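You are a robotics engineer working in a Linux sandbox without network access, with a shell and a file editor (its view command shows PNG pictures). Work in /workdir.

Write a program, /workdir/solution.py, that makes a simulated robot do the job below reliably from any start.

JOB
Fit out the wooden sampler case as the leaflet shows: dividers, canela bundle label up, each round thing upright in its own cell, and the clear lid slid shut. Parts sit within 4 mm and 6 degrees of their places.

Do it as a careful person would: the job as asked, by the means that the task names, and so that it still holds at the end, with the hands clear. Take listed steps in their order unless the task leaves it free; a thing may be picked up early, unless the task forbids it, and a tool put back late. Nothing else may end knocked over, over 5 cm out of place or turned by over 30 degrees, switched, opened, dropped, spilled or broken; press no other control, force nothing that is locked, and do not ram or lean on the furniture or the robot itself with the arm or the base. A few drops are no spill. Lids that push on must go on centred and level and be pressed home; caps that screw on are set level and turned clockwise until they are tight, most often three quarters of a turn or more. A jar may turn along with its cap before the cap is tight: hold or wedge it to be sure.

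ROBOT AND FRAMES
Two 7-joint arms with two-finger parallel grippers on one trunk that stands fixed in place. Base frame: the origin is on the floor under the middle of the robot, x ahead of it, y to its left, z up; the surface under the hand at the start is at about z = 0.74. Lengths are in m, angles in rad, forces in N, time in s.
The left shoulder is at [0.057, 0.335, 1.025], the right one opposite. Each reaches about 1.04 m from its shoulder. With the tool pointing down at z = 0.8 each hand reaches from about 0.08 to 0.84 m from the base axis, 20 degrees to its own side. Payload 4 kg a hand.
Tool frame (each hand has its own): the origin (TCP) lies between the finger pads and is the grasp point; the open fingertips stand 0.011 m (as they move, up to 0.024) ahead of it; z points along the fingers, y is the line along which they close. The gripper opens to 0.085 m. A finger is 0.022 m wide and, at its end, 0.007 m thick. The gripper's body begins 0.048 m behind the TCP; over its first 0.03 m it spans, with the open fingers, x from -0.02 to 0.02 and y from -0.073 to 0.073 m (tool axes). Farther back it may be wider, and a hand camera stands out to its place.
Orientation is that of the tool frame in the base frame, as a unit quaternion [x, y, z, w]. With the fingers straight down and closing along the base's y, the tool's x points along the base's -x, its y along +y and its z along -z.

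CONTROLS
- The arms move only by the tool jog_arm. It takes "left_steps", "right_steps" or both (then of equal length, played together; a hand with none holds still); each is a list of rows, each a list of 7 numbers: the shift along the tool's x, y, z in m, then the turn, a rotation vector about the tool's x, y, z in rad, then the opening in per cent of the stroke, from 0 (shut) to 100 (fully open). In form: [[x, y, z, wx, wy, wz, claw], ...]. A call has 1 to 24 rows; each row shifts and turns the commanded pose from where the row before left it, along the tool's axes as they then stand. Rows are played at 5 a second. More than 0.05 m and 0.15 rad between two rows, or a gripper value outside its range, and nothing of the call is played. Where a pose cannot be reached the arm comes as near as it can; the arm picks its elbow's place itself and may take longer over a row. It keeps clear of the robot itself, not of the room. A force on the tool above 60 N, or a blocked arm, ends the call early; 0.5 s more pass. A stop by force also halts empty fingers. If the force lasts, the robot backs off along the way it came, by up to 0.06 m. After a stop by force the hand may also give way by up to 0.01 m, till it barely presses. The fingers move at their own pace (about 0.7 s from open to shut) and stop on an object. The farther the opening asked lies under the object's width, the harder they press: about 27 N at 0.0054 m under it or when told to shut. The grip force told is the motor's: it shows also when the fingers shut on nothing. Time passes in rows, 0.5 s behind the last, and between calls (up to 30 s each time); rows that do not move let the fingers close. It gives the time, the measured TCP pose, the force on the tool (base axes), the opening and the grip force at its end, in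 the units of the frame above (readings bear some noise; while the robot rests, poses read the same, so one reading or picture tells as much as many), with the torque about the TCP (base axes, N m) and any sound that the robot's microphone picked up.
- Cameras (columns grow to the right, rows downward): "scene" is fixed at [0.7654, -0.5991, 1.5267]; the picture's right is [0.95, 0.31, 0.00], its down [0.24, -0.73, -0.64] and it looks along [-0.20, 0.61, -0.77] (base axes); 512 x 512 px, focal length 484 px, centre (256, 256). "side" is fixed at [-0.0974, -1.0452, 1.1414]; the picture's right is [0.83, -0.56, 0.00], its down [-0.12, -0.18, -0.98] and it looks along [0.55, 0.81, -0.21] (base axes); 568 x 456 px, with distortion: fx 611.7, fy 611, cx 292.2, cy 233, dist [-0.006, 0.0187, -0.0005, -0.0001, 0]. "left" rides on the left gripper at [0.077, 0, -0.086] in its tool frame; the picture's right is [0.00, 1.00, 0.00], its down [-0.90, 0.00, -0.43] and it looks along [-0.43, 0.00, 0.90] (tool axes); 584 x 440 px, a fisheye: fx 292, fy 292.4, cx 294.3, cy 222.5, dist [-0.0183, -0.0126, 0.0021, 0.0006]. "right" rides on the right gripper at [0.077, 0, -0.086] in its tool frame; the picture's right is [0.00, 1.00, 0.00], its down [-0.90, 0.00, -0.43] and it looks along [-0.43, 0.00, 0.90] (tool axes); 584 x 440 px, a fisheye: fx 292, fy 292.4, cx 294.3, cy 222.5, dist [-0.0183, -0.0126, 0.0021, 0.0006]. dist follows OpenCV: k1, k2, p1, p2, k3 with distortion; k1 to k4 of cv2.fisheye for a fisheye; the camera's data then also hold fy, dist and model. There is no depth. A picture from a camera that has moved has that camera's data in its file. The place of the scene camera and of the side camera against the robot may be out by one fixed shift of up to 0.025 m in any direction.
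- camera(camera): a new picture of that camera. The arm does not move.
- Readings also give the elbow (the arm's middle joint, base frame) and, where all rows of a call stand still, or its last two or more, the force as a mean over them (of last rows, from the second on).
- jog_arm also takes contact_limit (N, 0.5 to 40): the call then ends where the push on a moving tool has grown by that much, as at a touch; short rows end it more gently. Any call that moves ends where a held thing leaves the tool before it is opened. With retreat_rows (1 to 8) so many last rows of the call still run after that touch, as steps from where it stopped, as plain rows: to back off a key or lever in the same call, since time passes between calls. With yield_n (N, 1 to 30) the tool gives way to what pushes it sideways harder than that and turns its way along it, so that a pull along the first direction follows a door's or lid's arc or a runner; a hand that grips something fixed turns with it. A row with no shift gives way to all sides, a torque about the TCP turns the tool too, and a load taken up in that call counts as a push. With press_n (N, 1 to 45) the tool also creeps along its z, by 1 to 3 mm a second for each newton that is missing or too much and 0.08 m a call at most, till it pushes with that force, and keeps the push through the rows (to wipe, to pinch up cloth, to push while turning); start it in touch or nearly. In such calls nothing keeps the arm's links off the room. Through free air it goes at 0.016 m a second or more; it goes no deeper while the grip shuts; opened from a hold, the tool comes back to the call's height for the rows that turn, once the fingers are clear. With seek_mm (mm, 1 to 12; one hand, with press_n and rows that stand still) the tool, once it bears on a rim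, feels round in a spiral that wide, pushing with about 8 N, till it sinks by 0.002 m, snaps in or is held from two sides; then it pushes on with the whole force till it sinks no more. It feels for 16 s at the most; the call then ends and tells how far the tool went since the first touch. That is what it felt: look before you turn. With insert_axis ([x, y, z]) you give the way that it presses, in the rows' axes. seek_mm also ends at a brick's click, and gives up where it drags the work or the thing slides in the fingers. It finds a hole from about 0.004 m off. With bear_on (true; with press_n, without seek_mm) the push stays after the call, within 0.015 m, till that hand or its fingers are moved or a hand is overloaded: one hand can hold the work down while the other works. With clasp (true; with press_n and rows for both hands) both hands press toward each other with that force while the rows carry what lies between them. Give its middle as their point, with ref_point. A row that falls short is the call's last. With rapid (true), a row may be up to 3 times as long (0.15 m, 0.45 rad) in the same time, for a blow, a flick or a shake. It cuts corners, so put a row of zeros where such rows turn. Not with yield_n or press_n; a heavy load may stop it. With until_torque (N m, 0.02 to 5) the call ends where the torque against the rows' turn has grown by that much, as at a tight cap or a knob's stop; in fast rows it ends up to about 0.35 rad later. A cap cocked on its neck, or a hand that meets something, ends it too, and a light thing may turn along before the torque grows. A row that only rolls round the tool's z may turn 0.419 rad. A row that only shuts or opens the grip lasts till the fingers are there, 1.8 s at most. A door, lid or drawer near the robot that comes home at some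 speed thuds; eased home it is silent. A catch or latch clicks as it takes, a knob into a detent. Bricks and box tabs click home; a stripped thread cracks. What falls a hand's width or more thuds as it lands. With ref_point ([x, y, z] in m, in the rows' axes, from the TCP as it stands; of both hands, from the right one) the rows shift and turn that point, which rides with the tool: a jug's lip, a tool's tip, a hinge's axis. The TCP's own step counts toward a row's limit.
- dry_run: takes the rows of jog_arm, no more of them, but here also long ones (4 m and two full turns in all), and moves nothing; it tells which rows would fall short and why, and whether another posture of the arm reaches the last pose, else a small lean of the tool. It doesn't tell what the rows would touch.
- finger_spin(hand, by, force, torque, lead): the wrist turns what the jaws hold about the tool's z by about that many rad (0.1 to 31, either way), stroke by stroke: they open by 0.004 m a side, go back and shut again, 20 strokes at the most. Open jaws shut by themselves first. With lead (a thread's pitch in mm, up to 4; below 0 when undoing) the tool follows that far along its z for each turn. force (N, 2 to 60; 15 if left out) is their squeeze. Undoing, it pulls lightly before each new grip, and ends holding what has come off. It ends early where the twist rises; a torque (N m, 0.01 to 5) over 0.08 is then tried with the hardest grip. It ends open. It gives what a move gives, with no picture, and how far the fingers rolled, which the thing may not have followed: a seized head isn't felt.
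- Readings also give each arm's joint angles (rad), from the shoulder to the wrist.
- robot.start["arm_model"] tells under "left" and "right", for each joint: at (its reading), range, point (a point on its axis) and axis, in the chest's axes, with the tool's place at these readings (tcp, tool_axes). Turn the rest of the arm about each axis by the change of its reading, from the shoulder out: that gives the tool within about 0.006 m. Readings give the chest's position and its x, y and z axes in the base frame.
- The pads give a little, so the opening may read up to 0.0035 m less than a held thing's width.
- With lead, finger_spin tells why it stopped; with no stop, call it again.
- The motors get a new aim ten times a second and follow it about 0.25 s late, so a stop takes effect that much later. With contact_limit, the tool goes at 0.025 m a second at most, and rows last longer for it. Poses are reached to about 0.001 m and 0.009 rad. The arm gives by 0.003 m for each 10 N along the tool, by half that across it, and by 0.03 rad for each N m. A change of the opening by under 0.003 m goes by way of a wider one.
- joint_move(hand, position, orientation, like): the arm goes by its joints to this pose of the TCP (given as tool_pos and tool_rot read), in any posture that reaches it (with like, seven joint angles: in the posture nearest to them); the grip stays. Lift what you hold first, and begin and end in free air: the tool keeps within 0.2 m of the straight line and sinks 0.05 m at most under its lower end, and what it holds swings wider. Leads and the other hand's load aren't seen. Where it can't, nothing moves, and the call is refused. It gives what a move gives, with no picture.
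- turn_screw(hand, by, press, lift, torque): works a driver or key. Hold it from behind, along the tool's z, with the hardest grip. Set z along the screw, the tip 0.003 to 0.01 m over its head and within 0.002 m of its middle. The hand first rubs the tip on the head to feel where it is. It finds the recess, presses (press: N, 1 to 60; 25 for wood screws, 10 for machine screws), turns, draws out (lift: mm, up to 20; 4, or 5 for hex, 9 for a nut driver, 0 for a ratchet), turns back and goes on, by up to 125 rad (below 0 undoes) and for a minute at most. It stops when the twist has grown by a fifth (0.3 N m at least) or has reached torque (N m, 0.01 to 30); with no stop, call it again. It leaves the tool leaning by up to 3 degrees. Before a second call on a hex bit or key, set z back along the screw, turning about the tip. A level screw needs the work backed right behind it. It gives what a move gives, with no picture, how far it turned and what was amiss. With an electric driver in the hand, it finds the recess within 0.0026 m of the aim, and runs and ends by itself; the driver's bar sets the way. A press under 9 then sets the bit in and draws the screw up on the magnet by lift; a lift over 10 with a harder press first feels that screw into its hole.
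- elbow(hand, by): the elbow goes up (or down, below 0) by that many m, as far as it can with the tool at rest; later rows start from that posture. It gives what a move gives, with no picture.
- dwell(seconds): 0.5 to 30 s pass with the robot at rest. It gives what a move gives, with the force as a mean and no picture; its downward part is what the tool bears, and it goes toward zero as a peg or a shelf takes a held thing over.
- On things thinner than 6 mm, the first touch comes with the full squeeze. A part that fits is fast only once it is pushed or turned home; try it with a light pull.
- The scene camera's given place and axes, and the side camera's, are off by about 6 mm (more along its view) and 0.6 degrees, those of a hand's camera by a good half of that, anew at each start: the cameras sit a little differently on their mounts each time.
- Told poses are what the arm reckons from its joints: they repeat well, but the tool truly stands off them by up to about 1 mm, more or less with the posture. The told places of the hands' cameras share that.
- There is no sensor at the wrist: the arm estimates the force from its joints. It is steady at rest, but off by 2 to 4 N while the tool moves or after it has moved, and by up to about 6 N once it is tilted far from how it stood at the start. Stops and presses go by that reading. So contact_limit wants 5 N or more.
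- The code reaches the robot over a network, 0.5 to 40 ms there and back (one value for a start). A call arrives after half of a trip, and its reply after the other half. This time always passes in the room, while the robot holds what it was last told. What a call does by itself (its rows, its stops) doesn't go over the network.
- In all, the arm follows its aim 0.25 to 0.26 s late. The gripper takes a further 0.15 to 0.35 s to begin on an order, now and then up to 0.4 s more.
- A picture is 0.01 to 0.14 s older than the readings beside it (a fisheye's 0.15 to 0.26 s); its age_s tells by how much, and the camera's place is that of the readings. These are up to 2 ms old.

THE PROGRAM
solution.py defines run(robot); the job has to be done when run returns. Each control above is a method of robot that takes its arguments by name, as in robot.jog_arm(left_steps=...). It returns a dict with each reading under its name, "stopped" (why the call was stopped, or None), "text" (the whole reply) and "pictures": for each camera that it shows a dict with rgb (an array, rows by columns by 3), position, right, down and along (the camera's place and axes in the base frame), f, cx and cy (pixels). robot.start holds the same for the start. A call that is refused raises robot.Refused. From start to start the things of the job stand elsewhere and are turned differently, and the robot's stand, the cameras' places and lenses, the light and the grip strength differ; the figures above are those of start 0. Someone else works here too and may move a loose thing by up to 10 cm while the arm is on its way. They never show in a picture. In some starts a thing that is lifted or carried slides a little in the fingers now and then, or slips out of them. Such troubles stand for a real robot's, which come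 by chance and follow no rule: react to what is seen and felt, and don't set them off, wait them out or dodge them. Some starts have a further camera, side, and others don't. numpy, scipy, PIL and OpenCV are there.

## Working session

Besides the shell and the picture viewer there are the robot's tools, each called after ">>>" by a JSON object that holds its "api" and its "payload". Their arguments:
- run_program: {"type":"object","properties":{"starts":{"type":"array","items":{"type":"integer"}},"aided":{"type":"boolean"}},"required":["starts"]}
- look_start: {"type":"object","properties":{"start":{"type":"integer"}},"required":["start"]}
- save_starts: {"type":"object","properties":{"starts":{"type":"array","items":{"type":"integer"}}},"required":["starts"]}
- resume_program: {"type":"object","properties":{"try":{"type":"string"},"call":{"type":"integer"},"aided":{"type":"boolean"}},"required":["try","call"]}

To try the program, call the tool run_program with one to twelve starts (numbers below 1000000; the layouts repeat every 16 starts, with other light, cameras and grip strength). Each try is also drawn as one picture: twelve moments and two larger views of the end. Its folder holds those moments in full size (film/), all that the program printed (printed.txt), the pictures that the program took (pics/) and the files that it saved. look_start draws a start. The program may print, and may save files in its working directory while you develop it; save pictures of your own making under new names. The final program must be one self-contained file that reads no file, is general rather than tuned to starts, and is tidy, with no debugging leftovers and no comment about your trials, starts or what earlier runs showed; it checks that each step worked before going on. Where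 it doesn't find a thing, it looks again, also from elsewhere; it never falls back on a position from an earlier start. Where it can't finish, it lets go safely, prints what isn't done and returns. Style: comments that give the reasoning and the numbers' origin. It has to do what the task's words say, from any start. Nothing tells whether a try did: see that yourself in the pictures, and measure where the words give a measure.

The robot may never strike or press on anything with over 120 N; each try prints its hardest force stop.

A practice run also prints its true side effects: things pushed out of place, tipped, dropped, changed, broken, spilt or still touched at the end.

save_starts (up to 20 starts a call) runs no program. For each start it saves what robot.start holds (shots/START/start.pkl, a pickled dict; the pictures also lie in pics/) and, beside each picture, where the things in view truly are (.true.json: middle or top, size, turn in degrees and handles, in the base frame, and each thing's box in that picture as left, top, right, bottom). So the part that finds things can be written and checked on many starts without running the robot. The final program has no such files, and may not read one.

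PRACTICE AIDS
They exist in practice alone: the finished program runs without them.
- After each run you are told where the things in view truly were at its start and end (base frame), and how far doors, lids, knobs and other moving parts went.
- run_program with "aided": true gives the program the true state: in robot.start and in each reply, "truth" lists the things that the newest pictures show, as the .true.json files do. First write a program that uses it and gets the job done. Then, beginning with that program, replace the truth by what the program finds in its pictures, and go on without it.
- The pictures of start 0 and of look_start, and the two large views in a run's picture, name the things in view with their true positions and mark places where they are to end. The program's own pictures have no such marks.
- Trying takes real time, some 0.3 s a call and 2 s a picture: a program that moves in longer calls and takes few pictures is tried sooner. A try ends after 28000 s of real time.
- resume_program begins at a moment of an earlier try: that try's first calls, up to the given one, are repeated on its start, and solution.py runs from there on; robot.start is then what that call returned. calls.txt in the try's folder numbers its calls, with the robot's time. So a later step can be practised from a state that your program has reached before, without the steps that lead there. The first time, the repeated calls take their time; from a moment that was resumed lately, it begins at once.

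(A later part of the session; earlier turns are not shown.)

```bash
cd /workdir; cat src/e_plan.py
```

```text
# ---------------------------------------------------------------- choosing hand and grip

TILTS = np.array([0, 10, -10, 20, -20]) * DEG
SPARE = 16 * MM             # how much wider than a part the fingers come down over it


class Way:
    """One way to carry a part: the arm, the tool in the part's frame, the part's turn at the pick,
    the hand's lean there, and where the part is let go in the case's frame."""

    def __init__(self, cost, arm, grip, turn, lean, spot):
        self.cost, self.arm, self.grip, self.turn, self.lean, self.spot = cost, arm, grip, turn, lean, spot

    def pick(self, part):
        return leaning(part.pose @ self.turn @ self.grip, self.lean, part.hold.width)


def leaning(T, lean, opening):
    """The tool, leant sideways about its fingertips."""
    tips = pose((0, 0, fingertip(opening)))
    return T @ tips @ pose(turn=(lean, 0, 0)) @ inv(tips)


def off_table(T, opening):
    return min(apply(T, WRIST.skin)[:, 2].min() - 10 * MM, apply(T, fingers(opening).skin)[:, 2].min()) > TABLE


def burden(arm, T, opening, *skip):
    """What it costs to come down to a pose: the arm's strain and the lack of room for the hand."""
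    strain = max(arm.strain(T), arm.strain(lifted(T, 0.06)))
    if (strain == np.inf or np.linalg.norm((T - arm.other.berth)[:2, 3]) < 0.27 or not off_table(T, opening)
            or arm.room.clearance(apply(T, WRIST.skin), *skip) < 10 * MM):
        return np.inf
    gap = arm.room.clearance(apply(T, fingers(opening).skin), *skip)
    return strain + 3 * MM / gap if gap > 0.3 * MM else np.inf


def best_pick(arm, part, grip):
    """(cost, turn, lean) of the easiest way to take a part with this grip."""
    # A light part rights itself between the pads, so a hand at its limit may lean a little.
    for leans in ([0], [-3 * DEG, 3 * DEG], [-6 * DEG, 6 * DEG]):
        options = [(burden(arm, leaning(part.pose @ turn @ grip, lean, part.hold.width), part.hold.width + SPARE, part)
                    + 20 * abs(lean), turn, lean) for turn in part.turns()[::1 if part.period else 2] for lean in leans]
        best = min(options, key=lambda option: option[0])
        if best[0] < np.inf:
            break
    return best


def best_spot(arm, part, grip):
    """(cost, pose in the case's frame) of the easiest way to set a part in with this grip."""
    case, opening = arm.room.case.pose, part.hold.width + 2 * MM
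    options = []
    # In a corner cell the outer finger needs the pot a little toward the middle of the case.
    inward = -unit(np.sign(part.place[:3, 3] - (0, 8.5 * MM, 0)) * (1, 1, 0))
    for shift, turn in itertools.product([0] if part.period else [0, 1 * MM, 2 * MM], part.turns()):
        spot = pose(shift * inward) @ part.hold.release @ part.place @ turn
        cost = burden(arm, case @ spot @ grip, opening, part) + shift / MM
        if part is arm.room.lid:
            spot = pose((0, -LID_TRAVEL, 0)) @ spot
            cost = max(cost, burden(arm, case @ spot @ grip, opening, part))
            if arm.room.clearance(apply(case @ spot, part.shape.skin), arm.room.case, *arm.room.parts) < 5 * MM:
                cost = np.inf
        options.append((cost, spot))
    return min(options, key=lambda option: option[0])


def choose(room, part, placing=True):
    """The easiest way to take a part and, if `placing`, to bring it to its place; or None."""
    best = None
    for tilt, arm in itertools.product(TILTS, room.arms):
        if best and best.cost < 6 * abs(tilt):
            break
        for grip in part.grips(tilt):
            pick, turn, lean = best_pick(arm, part, grip)
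            if pick < np.inf:
                place, spot = best_spot(arm, part, grip) if placing else (0, None)
                cost = pick + place + 6 * abs(tilt)
                if cost < (best.cost if best else np.inf):
                    best = Way(cost, arm, grip, turn, lean, spot)
    return best


def best_touch(room, part, point, shift):
    """(arm, tool pose) for the shut fingertips to bear on a point of a part, and to go on by a shift."""
    options = []
    for arm, azimuth, tilt in itertools.product(room.arms, yaw_of(room.case.pose) + np.radians(range(0, 360, 15)), TILTS):
        T = hand_pose(point + 11 * MM * abs(np.sin(tilt)) * UP, azimuth, tilt) @ pose((0, 0, -fingertip(0)))
        cost = max(burden(arm, pose(s) @ T, 0, part) for s in (0 * shift, shift))
        options.append((cost + 6 * abs(tilt) + np.linalg.norm(arm.lack(T) * (1, 1, 1, 0.1, 0.1, 0.1)), arm, T))
    cost, arm, T = min(options, key=lambda option: option[0])
    if cost == np.inf:
        raise Setback(f'no hand can get at the {part.name}', lost=part)
    return arm, T


def best_push(room):
    """(arm, tool in the case's frame) at which the open fingers' edges have pushed the bundle home."""
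    options = []
    for arm, side, tilt in itertools.product(room.arms, (1, -1), TILTS):
        # A finger's edge is 11 mm from its middle; where the tips trail, it bears 23 mm above them.
        lead = 11 * MM + max(0, -23 * MM * np.tan(side * tilt))
        tips = (0, room.bundle.place[1, 3] - room.bundle.hold.width / 2 - lead, 12 * MM + 11 * MM * abs(np.sin(tilt)))
        T = hand_pose(tips, side * np.pi / 2, tilt) @ pose((0, 0, -fingertip(STROKE)))
        cost = max(burden(arm, room.case.pose @ pose((0, y * MM, 0)) @ T, STROKE, room.bundle) for y in (0, -22))
        options.append((cost + 6 * abs(tilt) + np.linalg.norm(arm.lack(room.case.pose @ T)[:3]), arm, T))
    cost, arm, T = min(options, key=lambda option: option[0])
    if cost == np.inf:
        raise Setback('no hand can push the bundle', lost=room.bundle)
    return arm, T


# ---------------------------------------------------------------- moving the case

COMFORT = 7.5               # a way that costs more than this is worth moving the case for
FOOTPRINT = Shape([box(-102, 102, -84, 84, 0, 56)], step=12)


def between(start, end, count=8):
    """Poses of the case on the way from start to end: first it is shifted, then turned on the spot."""
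    turn = wrap(yaw_of(end) - yaw_of(start))
    shifted = [flat(*(start[:2, 3] + u * (end - start)[:2, 3]), yaw_of(start)) for u in np.linspace(0, 1, count)[1:]]
    return shifted + [flat(*end[:2, 3], yaw_of(start) + u * turn) for u in np.linspace(0, 1, 2 * count)[1:]]


def swept(path, points):
    """The least distance between the points and the case as it goes along a path."""
    return FOOTPRINT.distance(np.concatenate([apply(inv(T), points) for T in path])).min()


def in_the_way(room, path):
    """The things that the case would come closer to than 12 mm, unless they are that close already."""
    things = [t for t in room.things if t.pose is not None and t not in (room.case, room.walls, *room.inside(room.case))]
    skins = [apply(t.pose, t.shape.skin[t.shape.skin[:, 2] < RIM]) for t in things]
    return [t for t, skin in zip(things, skins)
            if swept(path, skin) < min(12 * MM, swept([room.case.pose], skin) - 3 * MM) or swept(path[-1:], skin) < 8 * MM]


def on_mat(room, points, margin):
    return np.all(points[:, :2] > room.area[[0, 2]] + margin) and np.all(points[:, :2] < room.area[[1, 3]] - margin)


def better_site(room, part, cost):
    """A pose to which the case can be dragged and where the part goes in with more ease, or None."""
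    start, poses = room.case.pose, [t.pose for t in room.things]
    picks = [(6 * abs(tilt) + best_pick(arm, part, grip)[0], arm, grip)
             for tilt in TILTS for arm in room.arms for grip in part.grips(tilt)]
    picks = [pick for pick in sorted(picks, key=lambda pick: pick[0])[:5] if pick[0] < cost]
    # Both arms work best about 0.55 m ahead, between the shoulders.
    spots = [start[:2, 3] + (x, y) for x in np.arange(-10, 6) * 0.02 for y in np.arange(-5, 6) * 0.025]
    spots.sort(key=lambda p: 0.4 * np.linalg.norm(p - start[:2, 3]) + max(0.05, np.linalg.norm(p - (0.55, 0.02))))
    best, limit = None, cost - 1.5
    for turn in sorted(np.arange(-150, 181, 30) * DEG, key=abs) if picks else ():
        # Round things in the way can be set aside; try the best site for each number of them.
        sites = {}
        for site in (flat(*spot, yaw_of(start) + turn) for spot in spots):
            if on_mat(room, apply(site, FOOTPRINT.skin), 5 * MM):
                blocking = in_the_way(room, between(start, site))
                if set(blocking) <= set(room.pots):
                    sites.setdefault(len(blocking), (site, blocking))
                    if not blocking:
                        break
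        for site, blocking in sites.values():
            for pot in blocking:
                pot.pose = None
            room.put(room.case, site)
            cost = min(pick + best_spot(arm, part, grip)[0] for pick, arm, grip in picks) + len(blocking) + abs(turn)
            for thing, T in zip(room.things, poses):
                thing.pose = T
            if cost < limit:
                best, limit = site, cost
        if best is not None and limit < picks[0][0] + 6:
            break
    return best


def best_drag(room, end):
    """(arm, tool in the case's frame) for dragging the case to a pose by its rim, or None."""
    case, options = room.case, []
    # Midway along a side wall or the back wall; 12 mm down, the tips stay above all that is inside.
    holds = [(97.5, 0, 90), (97.5, 0, -90), (-97.5, 0, 90), (-97.5, 0, -90), (0, 79.5, 0), (0, 79.5, 180)]
    for arm, (x, y, azimuth), tilt in itertools.product(room.arms, holds, TILTS[:3]):
        grip = hand_pose((x * MM, y * MM, 44 * MM + 11 * MM * abs(np.sin(tilt))), azimuth * DEG, tilt)
        grip = grip @ pose((0, 0, -fingertip(9 * MM)))
        cost = max(burden(arm, T @ grip, 9 * MM + SPARE, case, *room.inside(case))
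                   for T in [case.pose, *between(case.pose, end, 4)])
        options.append((cost + 6 * abs(tilt), arm, grip))
    cost, arm, grip = min(options, key=lambda option: option[0])
    return (arm, grip) if cost < np.inf else None


# ---------------------------------------------------------------- fallen parts
# A part that can't be taken by its usual hold is pinched wherever there is room and stood up on the
# mat. A pot is turned by a quarter at a time by tilting the hand; a long part changes hands for that.

STANDOFF = 0.2              # from here a hand goes straight to a part that the other one holds


def frame(closing, approach, tips, width):
    """The tool pose with these directions whose fingertips meet a thing of this width at a point."""
    T = np.eye(4)
    T[:3] = np.c_[np.cross(closing, approach), closing, approach, tips - fingertip(width) * approach]
    return T


def resting(part, up):
    """The part's pose on a level surface at the origin, with a direction of its own pointing up."""
    axis = np.cross(up, UP)
    T = pose(turn=(unit(axis) if axis.any() else np.array([1, 0, 0])) * np.arccos(np.clip(up[2], -1, 1)))
    T[:3, 3] = -np.r_[apply(T, part.shape.middle)[:2], apply(T, part.shape.skin)[:, 2].min()]
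    return T


def best_rest(part, grip, width, give=1 * MM):
    """(quarter turns from upright, resting pose) nearest to upright that a hand with this grip can give."""
    side = -grip[:3, 2] * (not part.period, 1, 0)
    for quarters, up in enumerate((UP, unit(side), -UP)):
        rest = resting(part, up)
        tool = lifted(rest @ grip, TABLE)
        if up.any() and tool[2, 2] < -np.cos(62 * DEG) and off_table(lifted(tool, give), width):
            return quarters, rest
    return None


def brink(room, x):
    """How far x lies within the strip along the table's near edge from which a dropped part may tumble off."""
    return max(0, room.area[0] + 0.17 - x)


def free_spot(arm, path=()):
    """The nearest pose on the mat for what the arm holds, clear of all else and of the case's path."""
    room, part, grip = arm.room, arm.load, inv(arm.grasp)
    quarters, rest = best_rest(part, grip, arm.width, give=4 * MM) or (0, resting(part, UP))
    now = yaw_of(part.pose @ inv(rest))
    spots = sorted(itertools.product(np.arange(*room.area[:2], 0.025), np.arange(*room.area[2:], 0.025), np.arange(-5, 7) * 30 * DEG),
                   key=lambda spot: np.linalg.norm(spot[:2] - part.centre[:2]) + 0.1 * abs(spot[2]) + 2 * brink(room, spot[0]))
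    for (gap, ease), (x, y, turn) in itertools.product(((28 * MM, 1), (12 * MM, 4)), spots):
        spot = flat(x, y, now + turn) @ rest
        skin, tools = apply(spot, part.shape.skin), [spot @ grip]
        if quarters and part.period:
            # Whether it can change hands next depends on the camera's side, so both must be open.
            tools.append(tools[0] @ pose(turn=np.pi * UP))
        elif quarters == 1:
            # It will be stood up next, by a hand that leans over its top end.
            tools.append(hand_pose(apply(spot, part.shape.middle), np.arctan2(spot[1, 2], spot[0, 2]), -45 * DEG) @ pose((0, 0, -0.02)))
        if (on_mat(room, skin, gap) and all(arm.strain(lifted(T, 0.06)) < ease for T in tools)
                and room.clearance(skin, part) > gap and swept([room.case.pose, *path], skin) > gap + 12 * MM
                and all(burden(arm, lifted(T, 5 * MM), arm.width + SPARE, part) < ease + 0.5 and arm.posture(T) is not None for T in tools)):
            return spot
    raise Setback(f'no free place for the {part.name}')


def pinches(part):
    """(drawback, tool in the part's frame, width) for each way to pinch a part as it lies."""
    body, up = part.body, part.pose[2, :3]
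    size = np.ptp(body.skin, axis=0)
    sides = [(np.array([-np.sin(a), np.cos(a), 0]), part.hold.width) for a in np.radians(range(0, 360, 180 if part.period else 15))]
    ends = [] if part.period > np.pi else [(UP, size[2]), (-UP, size[2])]
    shifts = [x for x in np.array([25, -25, 0, 50, -50, 75, -75]) * MM if abs(x) < size[0] / 2 - 8 * MM]
    for (closing, width), shift in itertools.product(sides + ends, shifts):
        if abs(closing @ up) > 0.8:
            continue
        down, middle = unit(closing * (closing @ up) - up), body.middle + (shift, 0, 0)
        top = body.depth(middle, -down)
        # Across a round side, the pads hold down to 7 mm above its widest line.
        least = top - 7 * MM if not part.period and not closing[2] and abs(down[2]) < 0.7 else 0
        for depth, tilt in itertools.product(np.array([23, 18, 13, 9, 6, 3.5]) * MM, np.radians([0, 15, -15, 30, -30, 45, -45, 57, -57])):
            grip = frame(closing, pose(turn=closing * tilt)[:3, :3] @ down, middle + (depth - top) * down, width)
            rest = least < depth < 2 * top and best_rest(part, grip, width)
            if rest:
                yield 6 * rest[0] + 15 * MM / (depth - least) + 2 * abs(tilt) + 2 * abs(closing @ up) + 20 * abs(abs(shift) - 25 * MM), grip, width


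def can_pass(arm, grip):
    """With both cameras away from the robot, the part's top must not face away from the other hand."""
    return grip[2, 1] * np.sign(arm.shoulder[1]) > -0.5


def best_pinch(room, part, failed):
    """(arm, tool in the part's frame, width, lean, spare) of the best pinch for which there is room, or None."""
    best, limit = None, np.inf
    for drawback, grip, width in sorted(pinches(part), key=lambda pinch: pinch[0]):
        if drawback > limit:
            break
        for lean, spare in itertools.product(np.radians([0, 12, -12]), np.array([16, 8, 4]) * MM):
            T, extra = leaning(part.pose @ grip, lean, width), drawback + 10 * abs(lean) + 12 * MM / spare
            if extra > limit or not off_table(T, width + spare) or any(
                    np.all(np.abs(twist_of(inv(T) @ other)) < np.repeat([8 * MM, 20 * DEG], 3)) for other in failed):
                continue
            way_in = np.concatenate([apply(T @ pose((0, 0, -back)), fingers(width + spare).skin) for back in (0, 0.02, 0.04)])
            if room.clearance(way_in) > 0.3 * MM:
                for arm in room.arms:
                    cost = extra + burden(arm, T, width + spare, part) + 6 * bool(part.period and not can_pass(arm, grip))
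                    if cost < limit and arm.posture(T) is not None:
                        best, limit = (arm, grip, width, lean, spare), cost
    return best


def best_meeting(giver):
    """(the part's pose, the taker's tool in its frame, width) for handing a long part over, or None."""
    room, part, taker, grip = giver.room, giver.load, giver.other, inv(giver.grasp)
    size = np.ptp(part.body.skin, axis=0)
    # The taker comes at right angles, and 50 mm farther along, since the hands are 40 mm thick.
    across, approach = np.round(unit(grip[:3, 2] * (0, 1, 1))), -np.round(grip[:3, 1]) * np.sign(giver.shoulder[1])
    held = apply(grip, (0, 0, fingertip(giver.width)))[0]
    extent, width = np.abs(approach) @ size, np.abs(across) @ size
    tips = part.body.middle + (held - np.copysign(50 * MM, held), 0, 0) + approach * (min(part.hold.depth, extent) - extent / 2)
    take = frame(across * np.sign(np.cross(across, approach) @ grip[:3, 0]), approach, tips, width)
    options = []
    for lean, x, y, yaw in itertools.product(np.radians([45, 30, 60]), (0.12, 0.2), (-0.1, 0, 0.1), np.radians([0, -30, 30])):
        rest = resting(part, -np.cos(lean) * across - np.sin(lean) * approach)
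        T = flat(room.area[0] + x, y, yaw - yaw_of(rest @ grip), TABLE + 0.085) @ rest
        options.append((giver.strain(T @ grip) + taker.strain(T @ take) + abs(lean - np.pi / 4) + abs(yaw) + 30 * brink(room, T[0, 3]), T))
    for cost, T in sorted(options, key=lambda option: option[0]):
        tools = [(arm, T @ tool @ pose((0, 0, -back))) for back in (0, STANDOFF) for arm, tool in ((giver, grip), (taker, take))]
        if cost < np.inf and all(room.clearance(apply(tool, WRIST.skin), part) > 20 * MM for _, tool in tools):
            postures = [arm.posture(tool) for arm, tool in tools]
            if all(joints is not None for joints in postures):
                forearms = [arm.links(joints)[:6] for (arm, _), joints in zip(tools, postures)]
                if np.linalg.norm(np.r_[forearms[0], forearms[2]][:, None] - np.r_[forearms[1], forearms[3]], axis=2).min() > 0.25:
                    return T, take, width
    return None


def best_shift(room, part):
    """The level shift, with nothing in its way, that gives the hand most room around a part."""
    skin = apply(part.pose, part.body.skin)
    # What matters is the distance to things that stand higher than the part's upper third.
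    crown, now = skin * (1, 1, 0) + (skin[:, 2].max() - 2 * MM) * UP, min(room.clearance(skin + 2 * MM * UP, part), 0)
    shifts = [length * MM * np.array([np.cos(a), np.sin(a), 0]) for length in (5, 10, 16, 25) for a in np.radians(range(0, 360, 30))]
    shifts = [s for s in shifts if all(room.clearance(skin + 2 * MM * UP + u * s, part) > now - 1 * MM for u in (0.5, 1))]
    return max(shifts, key=lambda s: room.clearance(crown + s, part), default=np.zeros(3))
```

```bash
cd /workdir; ls runs | tail -8; cat runs/026_start130/printed.txt | head -80; cat dev/chaos.py; cat dev/replay.py; cat /tmp/r94.py
```

```text
025_start130
025_start131
025_start132
026_start128
026_start129
026_start130
026_start131
026_start132
case [[0.87, 0.96], [0.73, 0.94]]
misfit 0.044
canela bundle 9.9 site [  0.6    0.02 -92.32]
Setback: the canela bundle DROPPED 18. 63
   71 located  canela bundl  err[  4.3  -2.5  -0.0] yaw   -0 tilt 0/90
  pinch right w34 lean 0 spare 16 [ 0. -1.  0.] [50.  2. 17.]
Setback: the canela bundle is not in the fingers. 75
   85 located  canela bundl  err[ -3.7   2.5   0.0] yaw   -0 tilt 0/90
  pinch left w34 lean 0 spare 16 [0. 1. 0.] [-50.  -2.  17.]
Setback: the canela bundle is not in the fingers. 94
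  105 located  canela bundl  err[ -3.6   2.5  -0.5] yaw    0 tilt 0/90
  pinch right w34 lean 0 spare 8 [0. 1. 0.] [-25.  -2.  17.]
Setback: the canela bundle is not in the fingers. 109
  119 located  canela bundl  err[  2.7   2.5  -0.5] yaw    0 tilt 0/90
  pinch right w34 lean 0 spare 16 [-0.  1.  0.] [-75.  -2.  17.]
Setback: the canela bundle is not in the fingers. 125
  135 located  canela bundl  err[  3.0   2.5  -0.8] yaw    1 tilt 0/90
  pinch left w34 lean 0 spare 16 [-0.  1.  0.] [-75.  -2.  17.]
Setback: the canela bundle is not in the fingers. 143
  154 located  canela bundl  err[  2.3   2.5  -0.6] yaw   -0 tilt 0/90
  pinch right w34 lean 0 spare 16 [0.5  0.87 0.  ] [-50.  -6.  17.]
Setback: the canela bundle is not in the fingers. 158
  168 located  canela bundl  err[ -2.3  -2.5  -0.9] yaw   -0 tilt 0/90
  pinch left w34 lean 12 spare 8 [ 0. -1.  0.] [25. -3. 17.]
Setback: the canela bundle is not in the fingers. 174
  185 located  canela bundl  err[  3.5  -2.5  -0.3] yaw    0 tilt 0/90
  pinch left w34 lean 0 spare 8 [ 0. -1.  0.] [25.  5. 17.]
Setback: the canela bundle is not in the fingers. 192
  203 located  canela bundl  err[  2.2  -2.5  -0.8] yaw    0 tilt 0/90
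  pinch right w34 lean -12 spare 16 [-0. -1.  0.] [25. -8. 17.]
Setback: the canela bundle is not in the fingers. 208
  218 located  canela bundl  err[  2.7  -2.5  -0.3] yaw    0 tilt 0/90
  pinch right w34 lean 0 spare 16 [-0. -1.  0.] [50. -8. 17.]
Setback: the canela bundle is not in the fingers. 222
  232 located  canela bundl  err[  3.3  -2.5  -0.2] yaw    0 tilt 0/90
  pinch right w34 lean 0 spare 16 [-0.5  -0.87  0.  ] [25.  6. 17.]
Setback: the canela bundle is not in the fingers. 237
  247 located  canela bundl  err[  2.7  -2.5  -0.4] yaw    0 tilt 0/90
  pinch left w34 lean 12 spare 16 [-0.26 -0.97  0.  ] [25. -3. 17.]
Setback: the canela bundle is not in the fingers. 254
  265 located  canela bundl  err[  4.5  -2.5   0.1] yaw   -0 tilt 0/90
  pinch left w34 lean 0 spare 16 [ 0. -1.  0.] [50. -8. 17.]
Setback: the canela bundle is not in the fingers. 272
  283 located  canela bundl  err[  3.7   2.5  -0.8] yaw    0 tilt 0/90
  pinch left w34 lean 0 spare 16 [-0.26  0.97  0.  ] [-50.  -5.  17.]
Setback: the canela bundle is not in the fingers. 290
  301 located  canela bundl  err[  2.7  -2.5   0.5] yaw    0 tilt 0/90
  pinch left w34 lean 0 spare 16 [ 0.5  -0.87  0.  ] [75.  6. 17.]
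Setback: the canela bundle is not in the fingers. 308
Not in place: canela bundle, plain long divider, slotted long divider, left short divider, right short divider, copal tin, mirra tin, rosa tin, champa tub, clay burner, pino tub, lid.
calls 311 t 906.5
# development only: lets parts fall over the case, to exercise the recovery
_carry=Job.carry; DROPPED=set(); P=0.6; RNG=[]
def carry(s,arm,spot):
    part=arm.load
    if not RNG: RNG.append(np.random.default_rng(int(abs(s.robot.start['left_tool_pos'][0])*1e5)+SEED))
    rng=RNG[0]
    if part.name not in DROPPED:
        DROPPED.add(part.name)
        if rng.random()<P:
            goal=s.over(arm,spot,75*MM); back=np.r_[unit((arm.aim-goal)[:2,3]),0]; d=max(0,rng.uniform(-.02,.12))
            mid=pose(back*d)@goal@pose(turn=rng.uniform(-3,3)*d*UP)
            if arm.strain(mid)==np.inf: mid=pose(back*d)@goal
            arm.travel(mid); arm.load=None
            arm.run(glide(mid,pose(-back*d*.3)@mid,pace=.15),claw=arm.width+20*MM,rest=3)
            part.pose=arm.tool@arm.grasp; arm.grip(0)
            raise Setback(f'the {part.name} DROPPED {d*1e3:.0f}',lost=part)
    _carry(s,arm,spot)
Job.carry=carry
SEED=0
"""Feeds a logged try's replies to the code that ran it (or to the present source)."""
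from logs import *
class End(BaseException): pass
class Replay:
    class Refused(Exception): pass
    def __init__(s,L,until=10**9): s.L=L; s.start=L[0][2]; s.log=L[:1]; s.until=until; s.t=0
    def __getattr__(s,name):
        def call(**kw):
            i=len(s.log)
            if i>=len(s.L) or i>s.until: raise End('end of log')
            if s.L[i][0]!=name: raise End(f'diverged at {i}: {name} vs {s.L[i][0]}')
            s.log.append(s.L[i]); return s.L[i][2]
        return call
def replay(run,until=10**9,hook=None,current=False):
    import os
    d=glob.glob(f'/workdir/runs/{run}*')[0]; os.chdir('/tmp')
    if current: g=lib('/workdir/dev/notes.py'); g['_run']=g['run']
    else: g={'__name__':'sol'}; exec(compile(open(d+'/solution.py').read(),d+'/solution.py','exec'),g)
    g['REC']=r=Replay(log(d),until)
    if hook: hook(g)
    try: g['_run'](r)
    except End as e: print(e)
    except g["Setback"] as e: print("Setback",e)
    return g
import sys; sys.path.insert(0,'/workdir/dev')
from replay import *
def hook(g):
    Arm=g['Arm']; orig=Arm.passable
    def passable(s,poses,opening):
        ok=orig(s,poses,opening)
        if len(g['REC'].log)in(226,):
            j=s.joints; why='?'; others=s.other.links(s.other.joints)
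            lim=max(s.room.area[3]-.085,s.links(j)[0,1]+.005)
            for i,T in enumerate(poses):
                j=s.chain.solve(T,j)
                if not s.chain.allows(j,margin=0.02): why='joints %s'%(None if j is None else np.round(j,2)); break
                l=s.links(j)
                if np.linalg.norm(l[:,None]-others,axis=2).min()<.16: why='other'; break
                if l[0,1]>lim: why='elbow %.3f %.3f'%(l[0,1],lim); break
                c=s.room.clearance(s.points(T,opening),s.load)
                if c<.006: why='clear %.1f'%(c*1e3); break
            print(len(g['REC'].log),ok,len(poses),i,why,np.round(s.aim[:3,3],3),round(g['azimuth_of'](s.aim)/DEG),'->',np.round(poses[-1][:3,3],3),round(g['azimuth_of'](poses[-1])/DEG),round(s.strain(poses[-1]),2),np.round(s.chain.upright(poses[-1]),2))
        return ok
    Arm.passable=passable
g=replay('023_start94',until=226,hook=hook)
a=g['JOB'].left; print(a.chain.low,a.chain.high,a.joints); print(g['JOB'].room.area)
```

```bash
cd /workdir; cat src/b_fit.py; cat dev/calls.py; cat dev/notes.py
```

```text
# ---------------------------------------------------------------- fitting shapes to pictures

def freedoms(**spans):
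    """Twists in a thing's own frame, one per freedom, each as long as the range to be searched."""
    return np.array([np.eye(6)[('x', 'y', 'z', 'roll', 'pitch', 'yaw').index(name)] * span
                     for name, span in spans.items()])


def fit(views, shape, T, twists, colour, covers=(), outer_only=True):
    """Move a shape within the twists' range until its edges lie on those in the views.

    Returns the pose and the share of its visible edges that the pictures bear out.
    """
    def outlines(reach):
        found = [Outline(v, shape, T, [v.hand, *covers], r, colour) for v, r in zip(views, reach)]
        return [o for o in found if o.count]

    # First by vote over a shrinking grid, which neighbouring edges cannot mislead ...
    scales = np.array([v.focal[0] / np.linalg.norm(apply(T, shape.middle) - v.eye) for v in views])
    extent = np.linalg.norm(twists[:, :3].sum(0)) + shape.radius * np.linalg.norm(twists[:, 3:].sum(0))
    grid = np.array(list(itertools.product(np.linspace(-1, 1, 9 if len(twists) < 4 else 7), repeat=len(twists))))
    size = 1.0
    while size * extent * scales.max() > 3:
        votes = -0.05 * np.sum(grid ** 2, 1)
        seen = outlines(np.ceil(np.minimum(size * extent * scales, 70)) + 2)
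        for o in seen:
            use = np.flatnonzero(o.outer | (not outer_only))
            use = use[::1 + len(use) * len(seen) // 400]
            if len(use):
                shifts = o.rates(T, twists * size)[use]
                blur = max(0.7, np.median(np.linalg.norm(shifts, axis=1)) / 7) / o.PITCH
                response = cv2.GaussianBlur(o.response[use] ** 2, (0, 1), blur) * np.sqrt(blur)
                index = np.clip((grid @ shifts.T - o.offsets[0]) / o.PITCH + 0.5, 0, len(o.offsets) - 1)
                votes += response[np.arange(len(use)), index.astype(int)].sum(1)
        T = T @ nudge(grid[votes.argmax()] @ twists * size)
        size /= 3
    # ... then by least squares, heeding stray edges less and less.
    agree = np.zeros(1)
    for within in (2.5, 1.5, 1.0):
        seen = outlines([5] * len(views))
        if not seen:
            break
        rates = np.concatenate([o.rates(T, twists) for o in seen])
        offsets, weights = np.concatenate([o.found(within) for o in seen], 1)
        use = np.concatenate([o.outer | (not outer_only) for o in seen])
        if use.sum() < 6:
            break
        step = np.zeros(len(twists))
        for _ in range(4):
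            w = use * weights / (1 + ((rates @ step - offsets) / (within / 2)) ** 2)
            step = np.linalg.solve(rates.T @ (rates * w[:, None]) + np.eye(len(twists)), rates.T @ (w * offsets))
        T = T @ nudge(step @ twists)
        agree = (weights * (np.abs(rates @ step - offsets) < 1.2))[use]
    return T, agree.mean()


class Overhead:
    """What the views show of a level plane, as a map over an area (x0, x1, y0, y1)."""

    CELL = 3 * MM

    def __init__(self, views, colour, height, area, known=()):
        self.xs, self.ys = np.arange(area[0], area[1], self.CELL), np.arange(area[2], area[3], self.CELL)
        plane = np.stack(np.broadcast_arrays(self.xs[:, None], self.ys[None], TABLE + height), -1)
        total = weight = np.zeros(plane.shape[:2])
        for view in views:
            pixels = view.project(plane)
            # Steep views count far more: they show tops, not sides.
            w = sample(view.free(known), pixels) * np.clip(unit(view.eye - plane)[..., 2], 0, 1) ** 4
            total, weight = total + w * sample(view.likeness(colour), pixels), weight + w
        self.seen = np.float32(weight > 0.03)
        self.match = np.float32(total / np.maximum(weight, 0.03)) * self.seen

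    def sweep(self, face, yaws, back=np.inf):
        """Best (score, pose) for a patch of the face's outline that matches inside and not around.

        What lies farther back than `back` (along the face's y) is left out of account.
        """
        half = int((face.radius + np.linalg.norm(face.middle[:2]) + 18 * MM) / self.CELL)
        steps = np.arange(-half, half + 1) * self.CELL
        square = np.stack(np.broadcast_arrays(steps[:, None], steps[None], face.middle[2]), -1)
        best = -1, None
        for yaw in yaws:
            turned = square @ pose(turn=yaw * UP)[:3, :3]
            A, b = face.planes[0]
            distance = (turned @ A[:-2].T - b[:-2]).max(-1)
            ring = (np.abs(distance - 10 * MM) < 6 * MM) & (turned[..., 1] < back)
            inside, around = (np.float32(mask / mask.sum()) for mask in (distance < 0, ring))
            sums = [cv2.filter2D(image, -1, kernel, borderType=cv2.BORDER_CONSTANT) for image, kernel in
                    ((self.match, inside), (self.seen, inside), (self.match, around), (self.seen, around))]
            score = sums[0] / np.maximum(sums[1], 0.7) - sums[2] / np.maximum(sums[3], 0.3)
            i, j = np.unravel_index(score.argmax(), score.shape)
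            if score[i, j] > best[0]:
                best = score[i, j], flat(self.xs[i], self.ys[j], yaw)
        return best


class Trace:
    """Finds a convex thing that may lie any way, by breeding poses that the views bear out."""

    # Per round: the size of a change (mm), how many poses go on, and how many changes each one tries.
    ROUNDS = ((8, 200, 12), (6, 200, 12), (5, 150, 16), (4, 120, 16), (3, 100, 20), (2.5, 80, 20),
              (2, 60, 25), (1.5, 40, 30), (1, 24, 30), (0.7, 12, 40), (0.5, 6, 60))

    def __init__(self, views, shape, colour, area, covers, masked, firm):
        """Of the `covers` that may hide it, the `masked` ones look like it, and the `firm` ones can't be entered."""
        self.views, self.shape, self.area, self.firm = views, shape, area, firm
        self.random = np.random.default_rng(0)
        self.points, self.normals = shape.facets()
        half = np.ptp(shape.skin, axis=0) / 2
        # A turn by these angles moves the thing's far corners as much as a unit shift does.
        self.scales = np.r_[1, 1, 1, 1.5 / np.sqrt(half @ half - half ** 2)]
        self.clues, self.depths = [], []
        for view in views:
            # Mat and wood speak against a pose far more than a label or a glint does.
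            own, ground = view.owned(colour), np.maximum(view.likeness(MAT), view.likeness(WOOD))
            # Edges count less where the colour is far, and where a firm solid accounts for them.
            near = 0.3 + 0.7 * cv2.dilate(cv2.blur(own, (3, 3)), np.ones((7, 7)))
            for pixel in (p for solid in firm for p in Outline(view, *solid).pixels):
                cv2.circle(near, np.int32(pixel + 0.5).tolist(), 3, 0.3, -1)
            rays = view.rays(view.pixels)
            usable = view.free(masked) * np.any([self.outside(view.on_plane(rays, TABLE + z)).max(-1) < 0 for z in (0, 0.07)], 0)
            self.clues.append(np.dstack([own - (1 - own) * (0.12 + 0.4 * ground), near[..., None] * view.grain[..., 1:],
                                         np.ones_like(own)]) * usable[..., None])
            self.depths.append(view.depth(rays, covers))

    def support(self, poses, clues):
        """For each pose, how well its face shows the colour and its edges lie along those seen; and
        how much of it is in view, which is the most that this could come to."""
        edges, first, second = self.shape.edges
        crease, along = np.sum(first * second, 1) < 0.7, unit(np.cross(first, second))
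        total = np.zeros((2, len(poses)))
        for view, clue, depth in zip(self.views, clues, self.depths):
            eye = (view.eye - poses[:, None, :3, 3]) @ poses[:, :3, :3]
            # On average a convex thing shows a quarter of its surface.
            shown = np.maximum(np.sum(unit(eye - self.points) * self.normals, 2), 0) * 0.3 / (len(self.points) / 4)
            a, b = (np.sum((eye - edges) * side, 2) > 0 for side in (first, second))
            lined = (a != b) + 0.6 * (a & b & crease)
            for local, weight in ((self.points, shown), (edges, lined / np.maximum(lined.sum(1, keepdims=True), 1))):
                i, k = np.nonzero(weight)
                points = np.einsum('nij,nj->ni', poses[i, :3, :3], local[k]) + poses[i, :3, 3]
                pixels = view.project(points)
                found = sample(clue, pixels)
                if local is edges:
                    x, y = unit(view.project(points + MM * np.einsum('nij,nj->ni', poses[i, :3, :3], along[k])) - pixels).T
                    found[:, 0] = found[:, 1] * (x * x - y * y) + found[:, 2] * 2 * x * y
                clear = weight[i, k] * (np.linalg.norm(points - view.eye, axis=1) < sample(depth, pixels) + 4 * MM)
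                total += [np.bincount(i, clear * found[:, channel], len(poses)) for channel in (0, 3)]
        return total / len(self.views)

    def score(self, poses, clues):
        borne, visible = self.support(poses, clues)
        # It can't lie in the table, in a firm solid or off the area; each mm beyond the first costs.
        faces = self.points @ poses[:, :3, :3].transpose(0, 2, 1) + poses[:, None, :3, 3]
        wrong = [TABLE - faces[..., 2], self.outside(faces.mean(1))]
        wrong += [-shape.distance(apply(inv(T), faces[:, ::3])) for shape, T in self.firm]
        # Chance alone bears out about 0.15 of what is in view.
        return borne - 0.15 * visible - 0.05 * np.maximum(np.concatenate(wrong, 1).max(1) / MM - 1, 0)

    def outside(self, points):
        return np.concatenate([self.area[[0, 2]] - points[..., :2], points[..., :2] - self.area[[1, 3]]], -1)

    def offspring(self, poses, size, count):
        """Random changes of each pose about the thing's middle; the first is no change."""
        shape = len(poses), count, 6
        twists = self.random.normal(size=shape) * self.random.random(shape) * self.scales * size
        twists[:, 0] = 0
        steps = stacked(Rotation.from_rotvec(twists[..., 3:].reshape(-1, 3)), self.shape.middle,
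                        self.shape.middle + twists[..., :3].reshape(-1, 3))
        return poses[:, None] @ steps.reshape(*shape[:2], 4, 4)

    def breed(self, poses):
        for size, keep, count in self.ROUNDS:
            clues = [cv2.GaussianBlur(clue, (0, 0), 0.3 + size / 2) * np.float32([1, 1 + size / 5, 1 + size / 5, 1])
                     for clue in self.clues]
            poses = self.offspring(poses[np.argsort(-self.score(poses, clues))[:keep]], size * MM, count)
            scores = self.score(poses.reshape(-1, 4, 4), clues).reshape(-1, count)
            poses = poses[np.arange(len(poses)), scores.argmax(1)]
        # A long thing's sides fit as well a little way along, so its ends get a say of their own.
        poses = poses[scores.max(1).argmax()] @ np.array([pose((x * MM, 0, 0)) for x in range(-20, 21)])
        best = poses[[self.score(poses, clues).argmax()]]
        borne, visible = self.support(best, clues)[:, 0]
        return borne / max(visible, 0.5), best[0]

    def anywhere(self):
        """(share borne out, pose) of the best match in the area, on the table or on what stands there."""
        seeds = [np.zeros((0, 3))]
        for view, clue in zip(self.views, self.clues):
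            pixels = np.argwhere(cv2.blur(clue[..., 0], (3, 3)) > 0.3)[:, ::-1]
            if len(pixels):
                seeds.append(view.on_plane(view.rays(self.random.choice(pixels, 20000)), TABLE + self.random.uniform(0, 0.06, (20000, 1))))
        seeds = np.concatenate(seeds)
        seeds = seeds[self.outside(seeds).max(1) < 0]
        if not len(seeds):
            return 0.0, None
        # A long thing can lie only as steeply as the case is high.
        steepest = min(np.pi / 2, 0.05 / np.ptp(self.shape.skin[:, 0]))
        turns = Rotation.from_euler('ZYX', self.random.uniform(-1, 1, (8000, 3)) * (np.pi, steepest, np.pi))
        return self.breed(stacked(turns, self.shape.middle, self.random.choice(seeds, 8000)))
"""calls.py RUN from to : readings of the moving arm"""
from logs import *
L=log(sys.argv[1]); a,b=map(int,sys.argv[2:4]); h='left'; name=sys.argv[4] if len(sys.argv)>4 else None
for i in range(a,min(b+1,len(L))):
    n,kw,r=L[i]
    if n=='jog_arm': h='left' if 'left_steps' in kw else 'right'
    if n=='camera':
        print(i,'camera',kw['camera'],[(t['centre'],t['yaw'],t['tilt']) for t in r.get('truth') or [] if name and name in t['name']]); continue
    T=pose(r[h+'_tool_pos'],Rot.from_quat(r[h+'_tool_rot']).as_rotvec()); rows=np.array(kw.get(h+'_steps',[[0]*7]))
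    print(i,n[:3],h[0],len(rows),'t%.1f'%r['t'],np.round((T[:3,3]-(0,0,TABLE))*1e3,1),'az%.2f'%(azimuth_of(T)/DEG),np.round(T[:2,2]/DEG,2),'F',np.round(r[h+'_ft_force'],1),'w%.1f'%(r[h+'_opening']*1e3),'cmd',np.round(rows[:,:3].sum(0)*1e3,1),r['stopped'] or '', r['text'][r['text'].find('sound'):][:60] if 'sound' in r['text'] else '')
NAMES={'case':'wooden sampler case','canela bundle':'canela bar bundle','copal tin':'copal resin tin','mirra tin':'mirra resin tin','rosa tin':'rosa resin tin','champa tub':'champa cone tub','pino tub':'pino cone tub','clay burner':'clay cone burner','lid':'clear sliding lid','left short divider':'short divider','right short divider':'short divider'}
NOTES=[]
_init=Job.__init__
def _keep(s,robot):
    global JOB
    JOB=s; _init(s,robot)
Job.__init__=_keep
def jot(line):
    NOTES.append(line); open('notes.txt','a').write(line+'\n')
def truth_now():
    tr=[x for x in REC.log if x[2].get('truth')]
    return tr[-1][2]['truth'] if tr else []
def note(what,thing,T,value):
    d=twist_of(inv(thing.pose)@T)*[1e3,1e3,1e3,1/DEG,1/DEG,1/DEG]
    line='%3d %-8s %-12s %.3f d[%s]'%(len(REC.log)-1,what,thing.name[:12],value,' '.join('%5.1f'%x for x in d))
    ts=[t for t in truth_now() if t['name']==NAMES.get(thing.name,thing.name)]
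    if ts and what not in('bed','pushed','felt'):
        c=apply(T,thing.shape.middle); t=min(ts,key=lambda t:np.linalg.norm(t['centre']-c))
        e=(c-t['centre'])@T[:3,:3]*1e3; line+=' err[%5.1f %5.1f %5.1f] yaw %4.0f tilt %s/%.0f'%(*e,wrap(yaw_of(T)/DEG-t['yaw'],90),t['tilt'],np.arccos(np.clip(T[2,2],-1,1))/DEG)
    jot(line)
    if what=='located': print(' ',line[:26],line[line.find('err'):] if ts else 'tilt %.0f'%(np.arccos(np.clip(T[2,2],-1,1))/DEG))
_sb=Setback.__init__
def _sbi(s,m,lost=None): jot('%3d SETBACK %s'%(len(REC.log)-1,m)); _sb(s,m,lost)
Setback.__init__=_sbi
_advance=Job.advance
def advance(s,part):
    _advance(s,part)
    if not part.fitted: return
    tr=truth_now()
    cs=[t for t in tr if t['name']==NAMES['case']]; ts=[t for t in tr if t['name']==NAMES.get(part.name,part.name)]
    if cs and ts:
        C=s.room.case.pose.copy(); C[:2,3]=cs[0]['centre'][:2]; want=apply(part.place,part.shape.middle)
        e,t=min(((apply(inv(C),t['centre'])-want,t) for t in ts),key=lambda x:np.linalg.norm(x[0]))
        line='    == %-12s off %s tilt %s t %.0f'%(part.name[:12],np.round(e*1e3,1),t['tilt'],REC.t)
        jot(line)
        if np.abs(e).max()>.003 or t['tilt']>3: print(line)
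Job.advance=advance
```

```bash
cd /workdir/dev; python3 calls.py 026_start130 63 76 canela; cat /tmp/mm.py; python3 /tmp/mm.py 026_start130:68,70,66,64; grep -n "" ../runs/026_start130/notes.txt | sed -n 1,30p
```

```text
63 jog r 12 t114.4 [580.3 -30.1 193.8] az30.02 [ 0. -0.] F [-3.4 -1.7  0.4] w85.2 cmd [-63.6 -37.6 -81.8]  
64 camera right [([0.641, 0.023, 0.763], 166.0, 0)]
65 jog r 20 t119.1 [594.6 -13.5 134.1] az150.20 [-0.14 -0.08] F [-4.1 -0.1  0.6] w85.2 cmd [15.  11.  59.9]  
66 camera right [([0.641, 0.023, 0.763], 166.0, 0)]
67 jog r 24 t128.8 [631.5 -13.1 117.2] az0.11 [0.11 0.23] F [-2.7  1.6  0.6] w85.2 cmd [ 5.3 26.8 17. ]  
68 camera right [([0.641, 0.023, 0.763], 166.0, 0)]
69 jog r 24 t134.2 [591.7  16.9  96.9] az149.73 [0.03 0.11] F [-3.  -0.3  1.4] w85.2 cmd [ 11.3 -34.7  20.1]  
70 jog r 1 t134.9 [591.8  16.9  97.1] az149.73 [0.03 0.11] F [-2.7 -0.1  1.5] w85.2 cmd [0. 0. 0.]  
71 camera right [([0.641, 0.023, 0.763], 166.0, 0)]
72 jog r 16 t146.8 [627.8 -29.9  89.9] az76.03 [-0.14  0.18] F [-2.1  0.7  0.6] w50.4 cmd [-53.6  11.    6.7]  
73 jog r 18 t151.0 [627.4 -29.7  45.3] az76.03 [-0.14  0.18] F [-2.   0.7  0.2] w50.4 cmd [ 0.2  0.  44.6]  
74 jog r 1 t152.8 [627.5 -29.6  45.5] az76.03 [-0.14  0.18] F [-2.2  0.7 -0.2] w29.3 cmd [0. 0. 0.]  
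75 jog r 1 t153.9 [627.4 -29.7  45.5] az76.03 [-0.14  0.18] F [-2.5  0.7 -0.7] w34.1 cmd [0. 0. 0.]  
76 jog r 8 t156.0 [627.4 -30.   89.1] az76.19 [-0.14  0.18] F [-1.  -0.5  0.6] w34.1 cmd [  0.   -0.  -43.6]  
import sys; sys.path.insert(0,'/workdir/dev')
from logs import *
ims=[]
for a in sys.argv[1:]:
    run,ns=a.split(':'); V={v.n:v for v in views(log(run),False)}
    for n in map(int,ns.split(',')):
        v=V[min(V,key=lambda k:abs(k-n))]; im=bgr(v)[:330,60:520].copy(); cv2.putText(im,run[9:]+' '+str(v.n),(4,20),0,.6,(0,255,255),2); ims.append(im)
tile(ims,min(3,len(ims)) if len(ims)!=4 else 2)
1: 29 watch    pino tub     1.000 d[  1.0  -0.1   0.0   0.0   0.0   0.0] err[ -0.0   0.8   0.5] yaw   15 tilt 0/0
2: 33 bias     pino tub     0.857 d[ -2.1  -0.0  -2.0   0.0   0.0   0.0] err[ -2.1   0.6  -2.5] yaw   15 tilt 0/0
3: 44 watch    case         0.987 d[  0.3  -0.1   0.0   0.0   0.0  -0.1] err[ -0.1   0.1   0.0] yaw   -0 tilt 0/0
4: 48 dragged  case         8.900 d[  3.1 -79.8   0.0   0.0   0.0   0.1] err[ -0.5   0.2   0.0] yaw   -0 tilt 0/0
5: 51 watch    case         0.923 d[ -0.4   0.1   0.0   0.0   0.0   0.2] err[ -0.8   0.3   0.0] yaw   -0 tilt 0/0
6: 54 watch    canela bundl 0.879 d[ -1.1  -0.8   0.0   0.0   0.0   0.0] err[  2.7   0.1   0.0] yaw   -0 tilt 0/0
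7: 58 bias     canela bundl 0.829 d[ -0.5  -0.0   0.9   0.0   0.0   0.0] err[  2.3   0.1   0.9] yaw    0 tilt 0/0
8: 62 SETBACK the canela bundle DROPPED 18
9: 64 watch    case         0.993 d[  0.4   0.1   0.0   0.0   0.0   0.1] err[ -0.4   0.4   0.0] yaw   -0 tilt 0/0
10: 66 trace    canela bundl 0.786 d[ 16.9   6.3 -68.8  -0.2   0.3 -10.1] err[  2.3   0.2   0.0] yaw   -0 tilt 0/1
11: 71 trace    canela bundl 0.763 d[ -6.8  -0.2  34.2  -0.5 179.3  -0.2] err[  4.3  -0.0  -0.3] yaw   -0 tilt 0/180
12: 71 located  canela bundl 0.000 d[  0.0   0.0   0.0   0.0   0.0   0.0] err[  4.3  -2.5  -0.0] yaw   -0 tilt 0/90
13: 74 SETBACK the canela bundle is not in the fingers
14: 78 watch    case         0.997 d[  0.1  -0.4   0.0   0.0   0.0   0.0] err[ -0.3  -0.0   0.0] yaw   -0 tilt 0/0
15: 80 trace    canela bundl 0.823 d[ -7.8  20.2  17.4  91.9  -0.1  -0.0] err[ -3.3   0.2  -0.7] yaw   -0 tilt 0/178
16: 85 trace    canela bundl 0.764 d[  7.0  -0.4  -0.0  -0.3  -1.2 -179.9] err[ -3.7  -0.0  -0.7] yaw   -0 tilt 0/179
17: 85 located  canela bundl 0.000 d[  0.0   0.0   0.0   0.0   0.0   0.0] err[ -3.7   2.5   0.0] yaw   -0 tilt 0/90
18: 93 SETBACK the canela bundle is not in the fingers
19: 97 watch    case         0.998 d[ -0.6   0.4   0.0   0.0   0.0  -0.2] err[ -0.9   0.4   0.0] yaw   -0 tilt 0/0
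20:100 trace    canela bundl 0.797 d[ -0.5 -19.7  17.3 -92.8  -0.7   0.3] err[ -3.9   0.8  -0.2] yaw   -0 tilt 0/177
21:105 trace    canela bundl 0.760 d[  0.2   0.1   0.1   1.4   0.2  -0.4] err[ -3.6   0.5  -0.1] yaw    0 tilt 0/179
22:105 located  canela bundl 0.000 d[  0.0   0.0   0.0   0.0   0.0   0.0] err[ -3.6   2.5  -0.5] yaw    0 tilt 0/90
23:108 SETBACK the canela bundle is not in the fingers
24:112 watch    case         0.994 d[  0.4   0.1   0.0   0.0   0.0   0.2] err[ -0.5   0.5   0.0] yaw   -0 tilt 0/0
25:114 trace    canela bundl 0.822 d[  6.8 -20.2  17.2 -90.9   0.5  -0.6] err[  3.2   0.7  -0.6] yaw    0 tilt 0/179
26:119 trace    canela bundl 0.784 d[ -0.3   0.1   0.3   0.6  -0.2   0.0] err[  2.7   0.5  -0.4] yaw    0 tilt 0/179
27:119 located  canela bundl 0.000 d[  0.0   0.0   0.0   0.0   0.0   0.0] err[  2.7   2.5  -0.5] yaw    0 tilt 0/90
28:124 SETBACK the canela bundle is not in the fingers
29:128 watch    case         0.997 d[  0.1  -0.0   0.0   0.0   0.0   0.0] err[ -0.3   0.5   0.0] yaw   -0 tilt 0/0
30:130 trace    canela bundl 0.804 d[ -6.1 -19.9  17.1   0.5 -129.1 -124.8] err[  3.6  -1.1  -0.3] yaw    0 tilt 0/178
```

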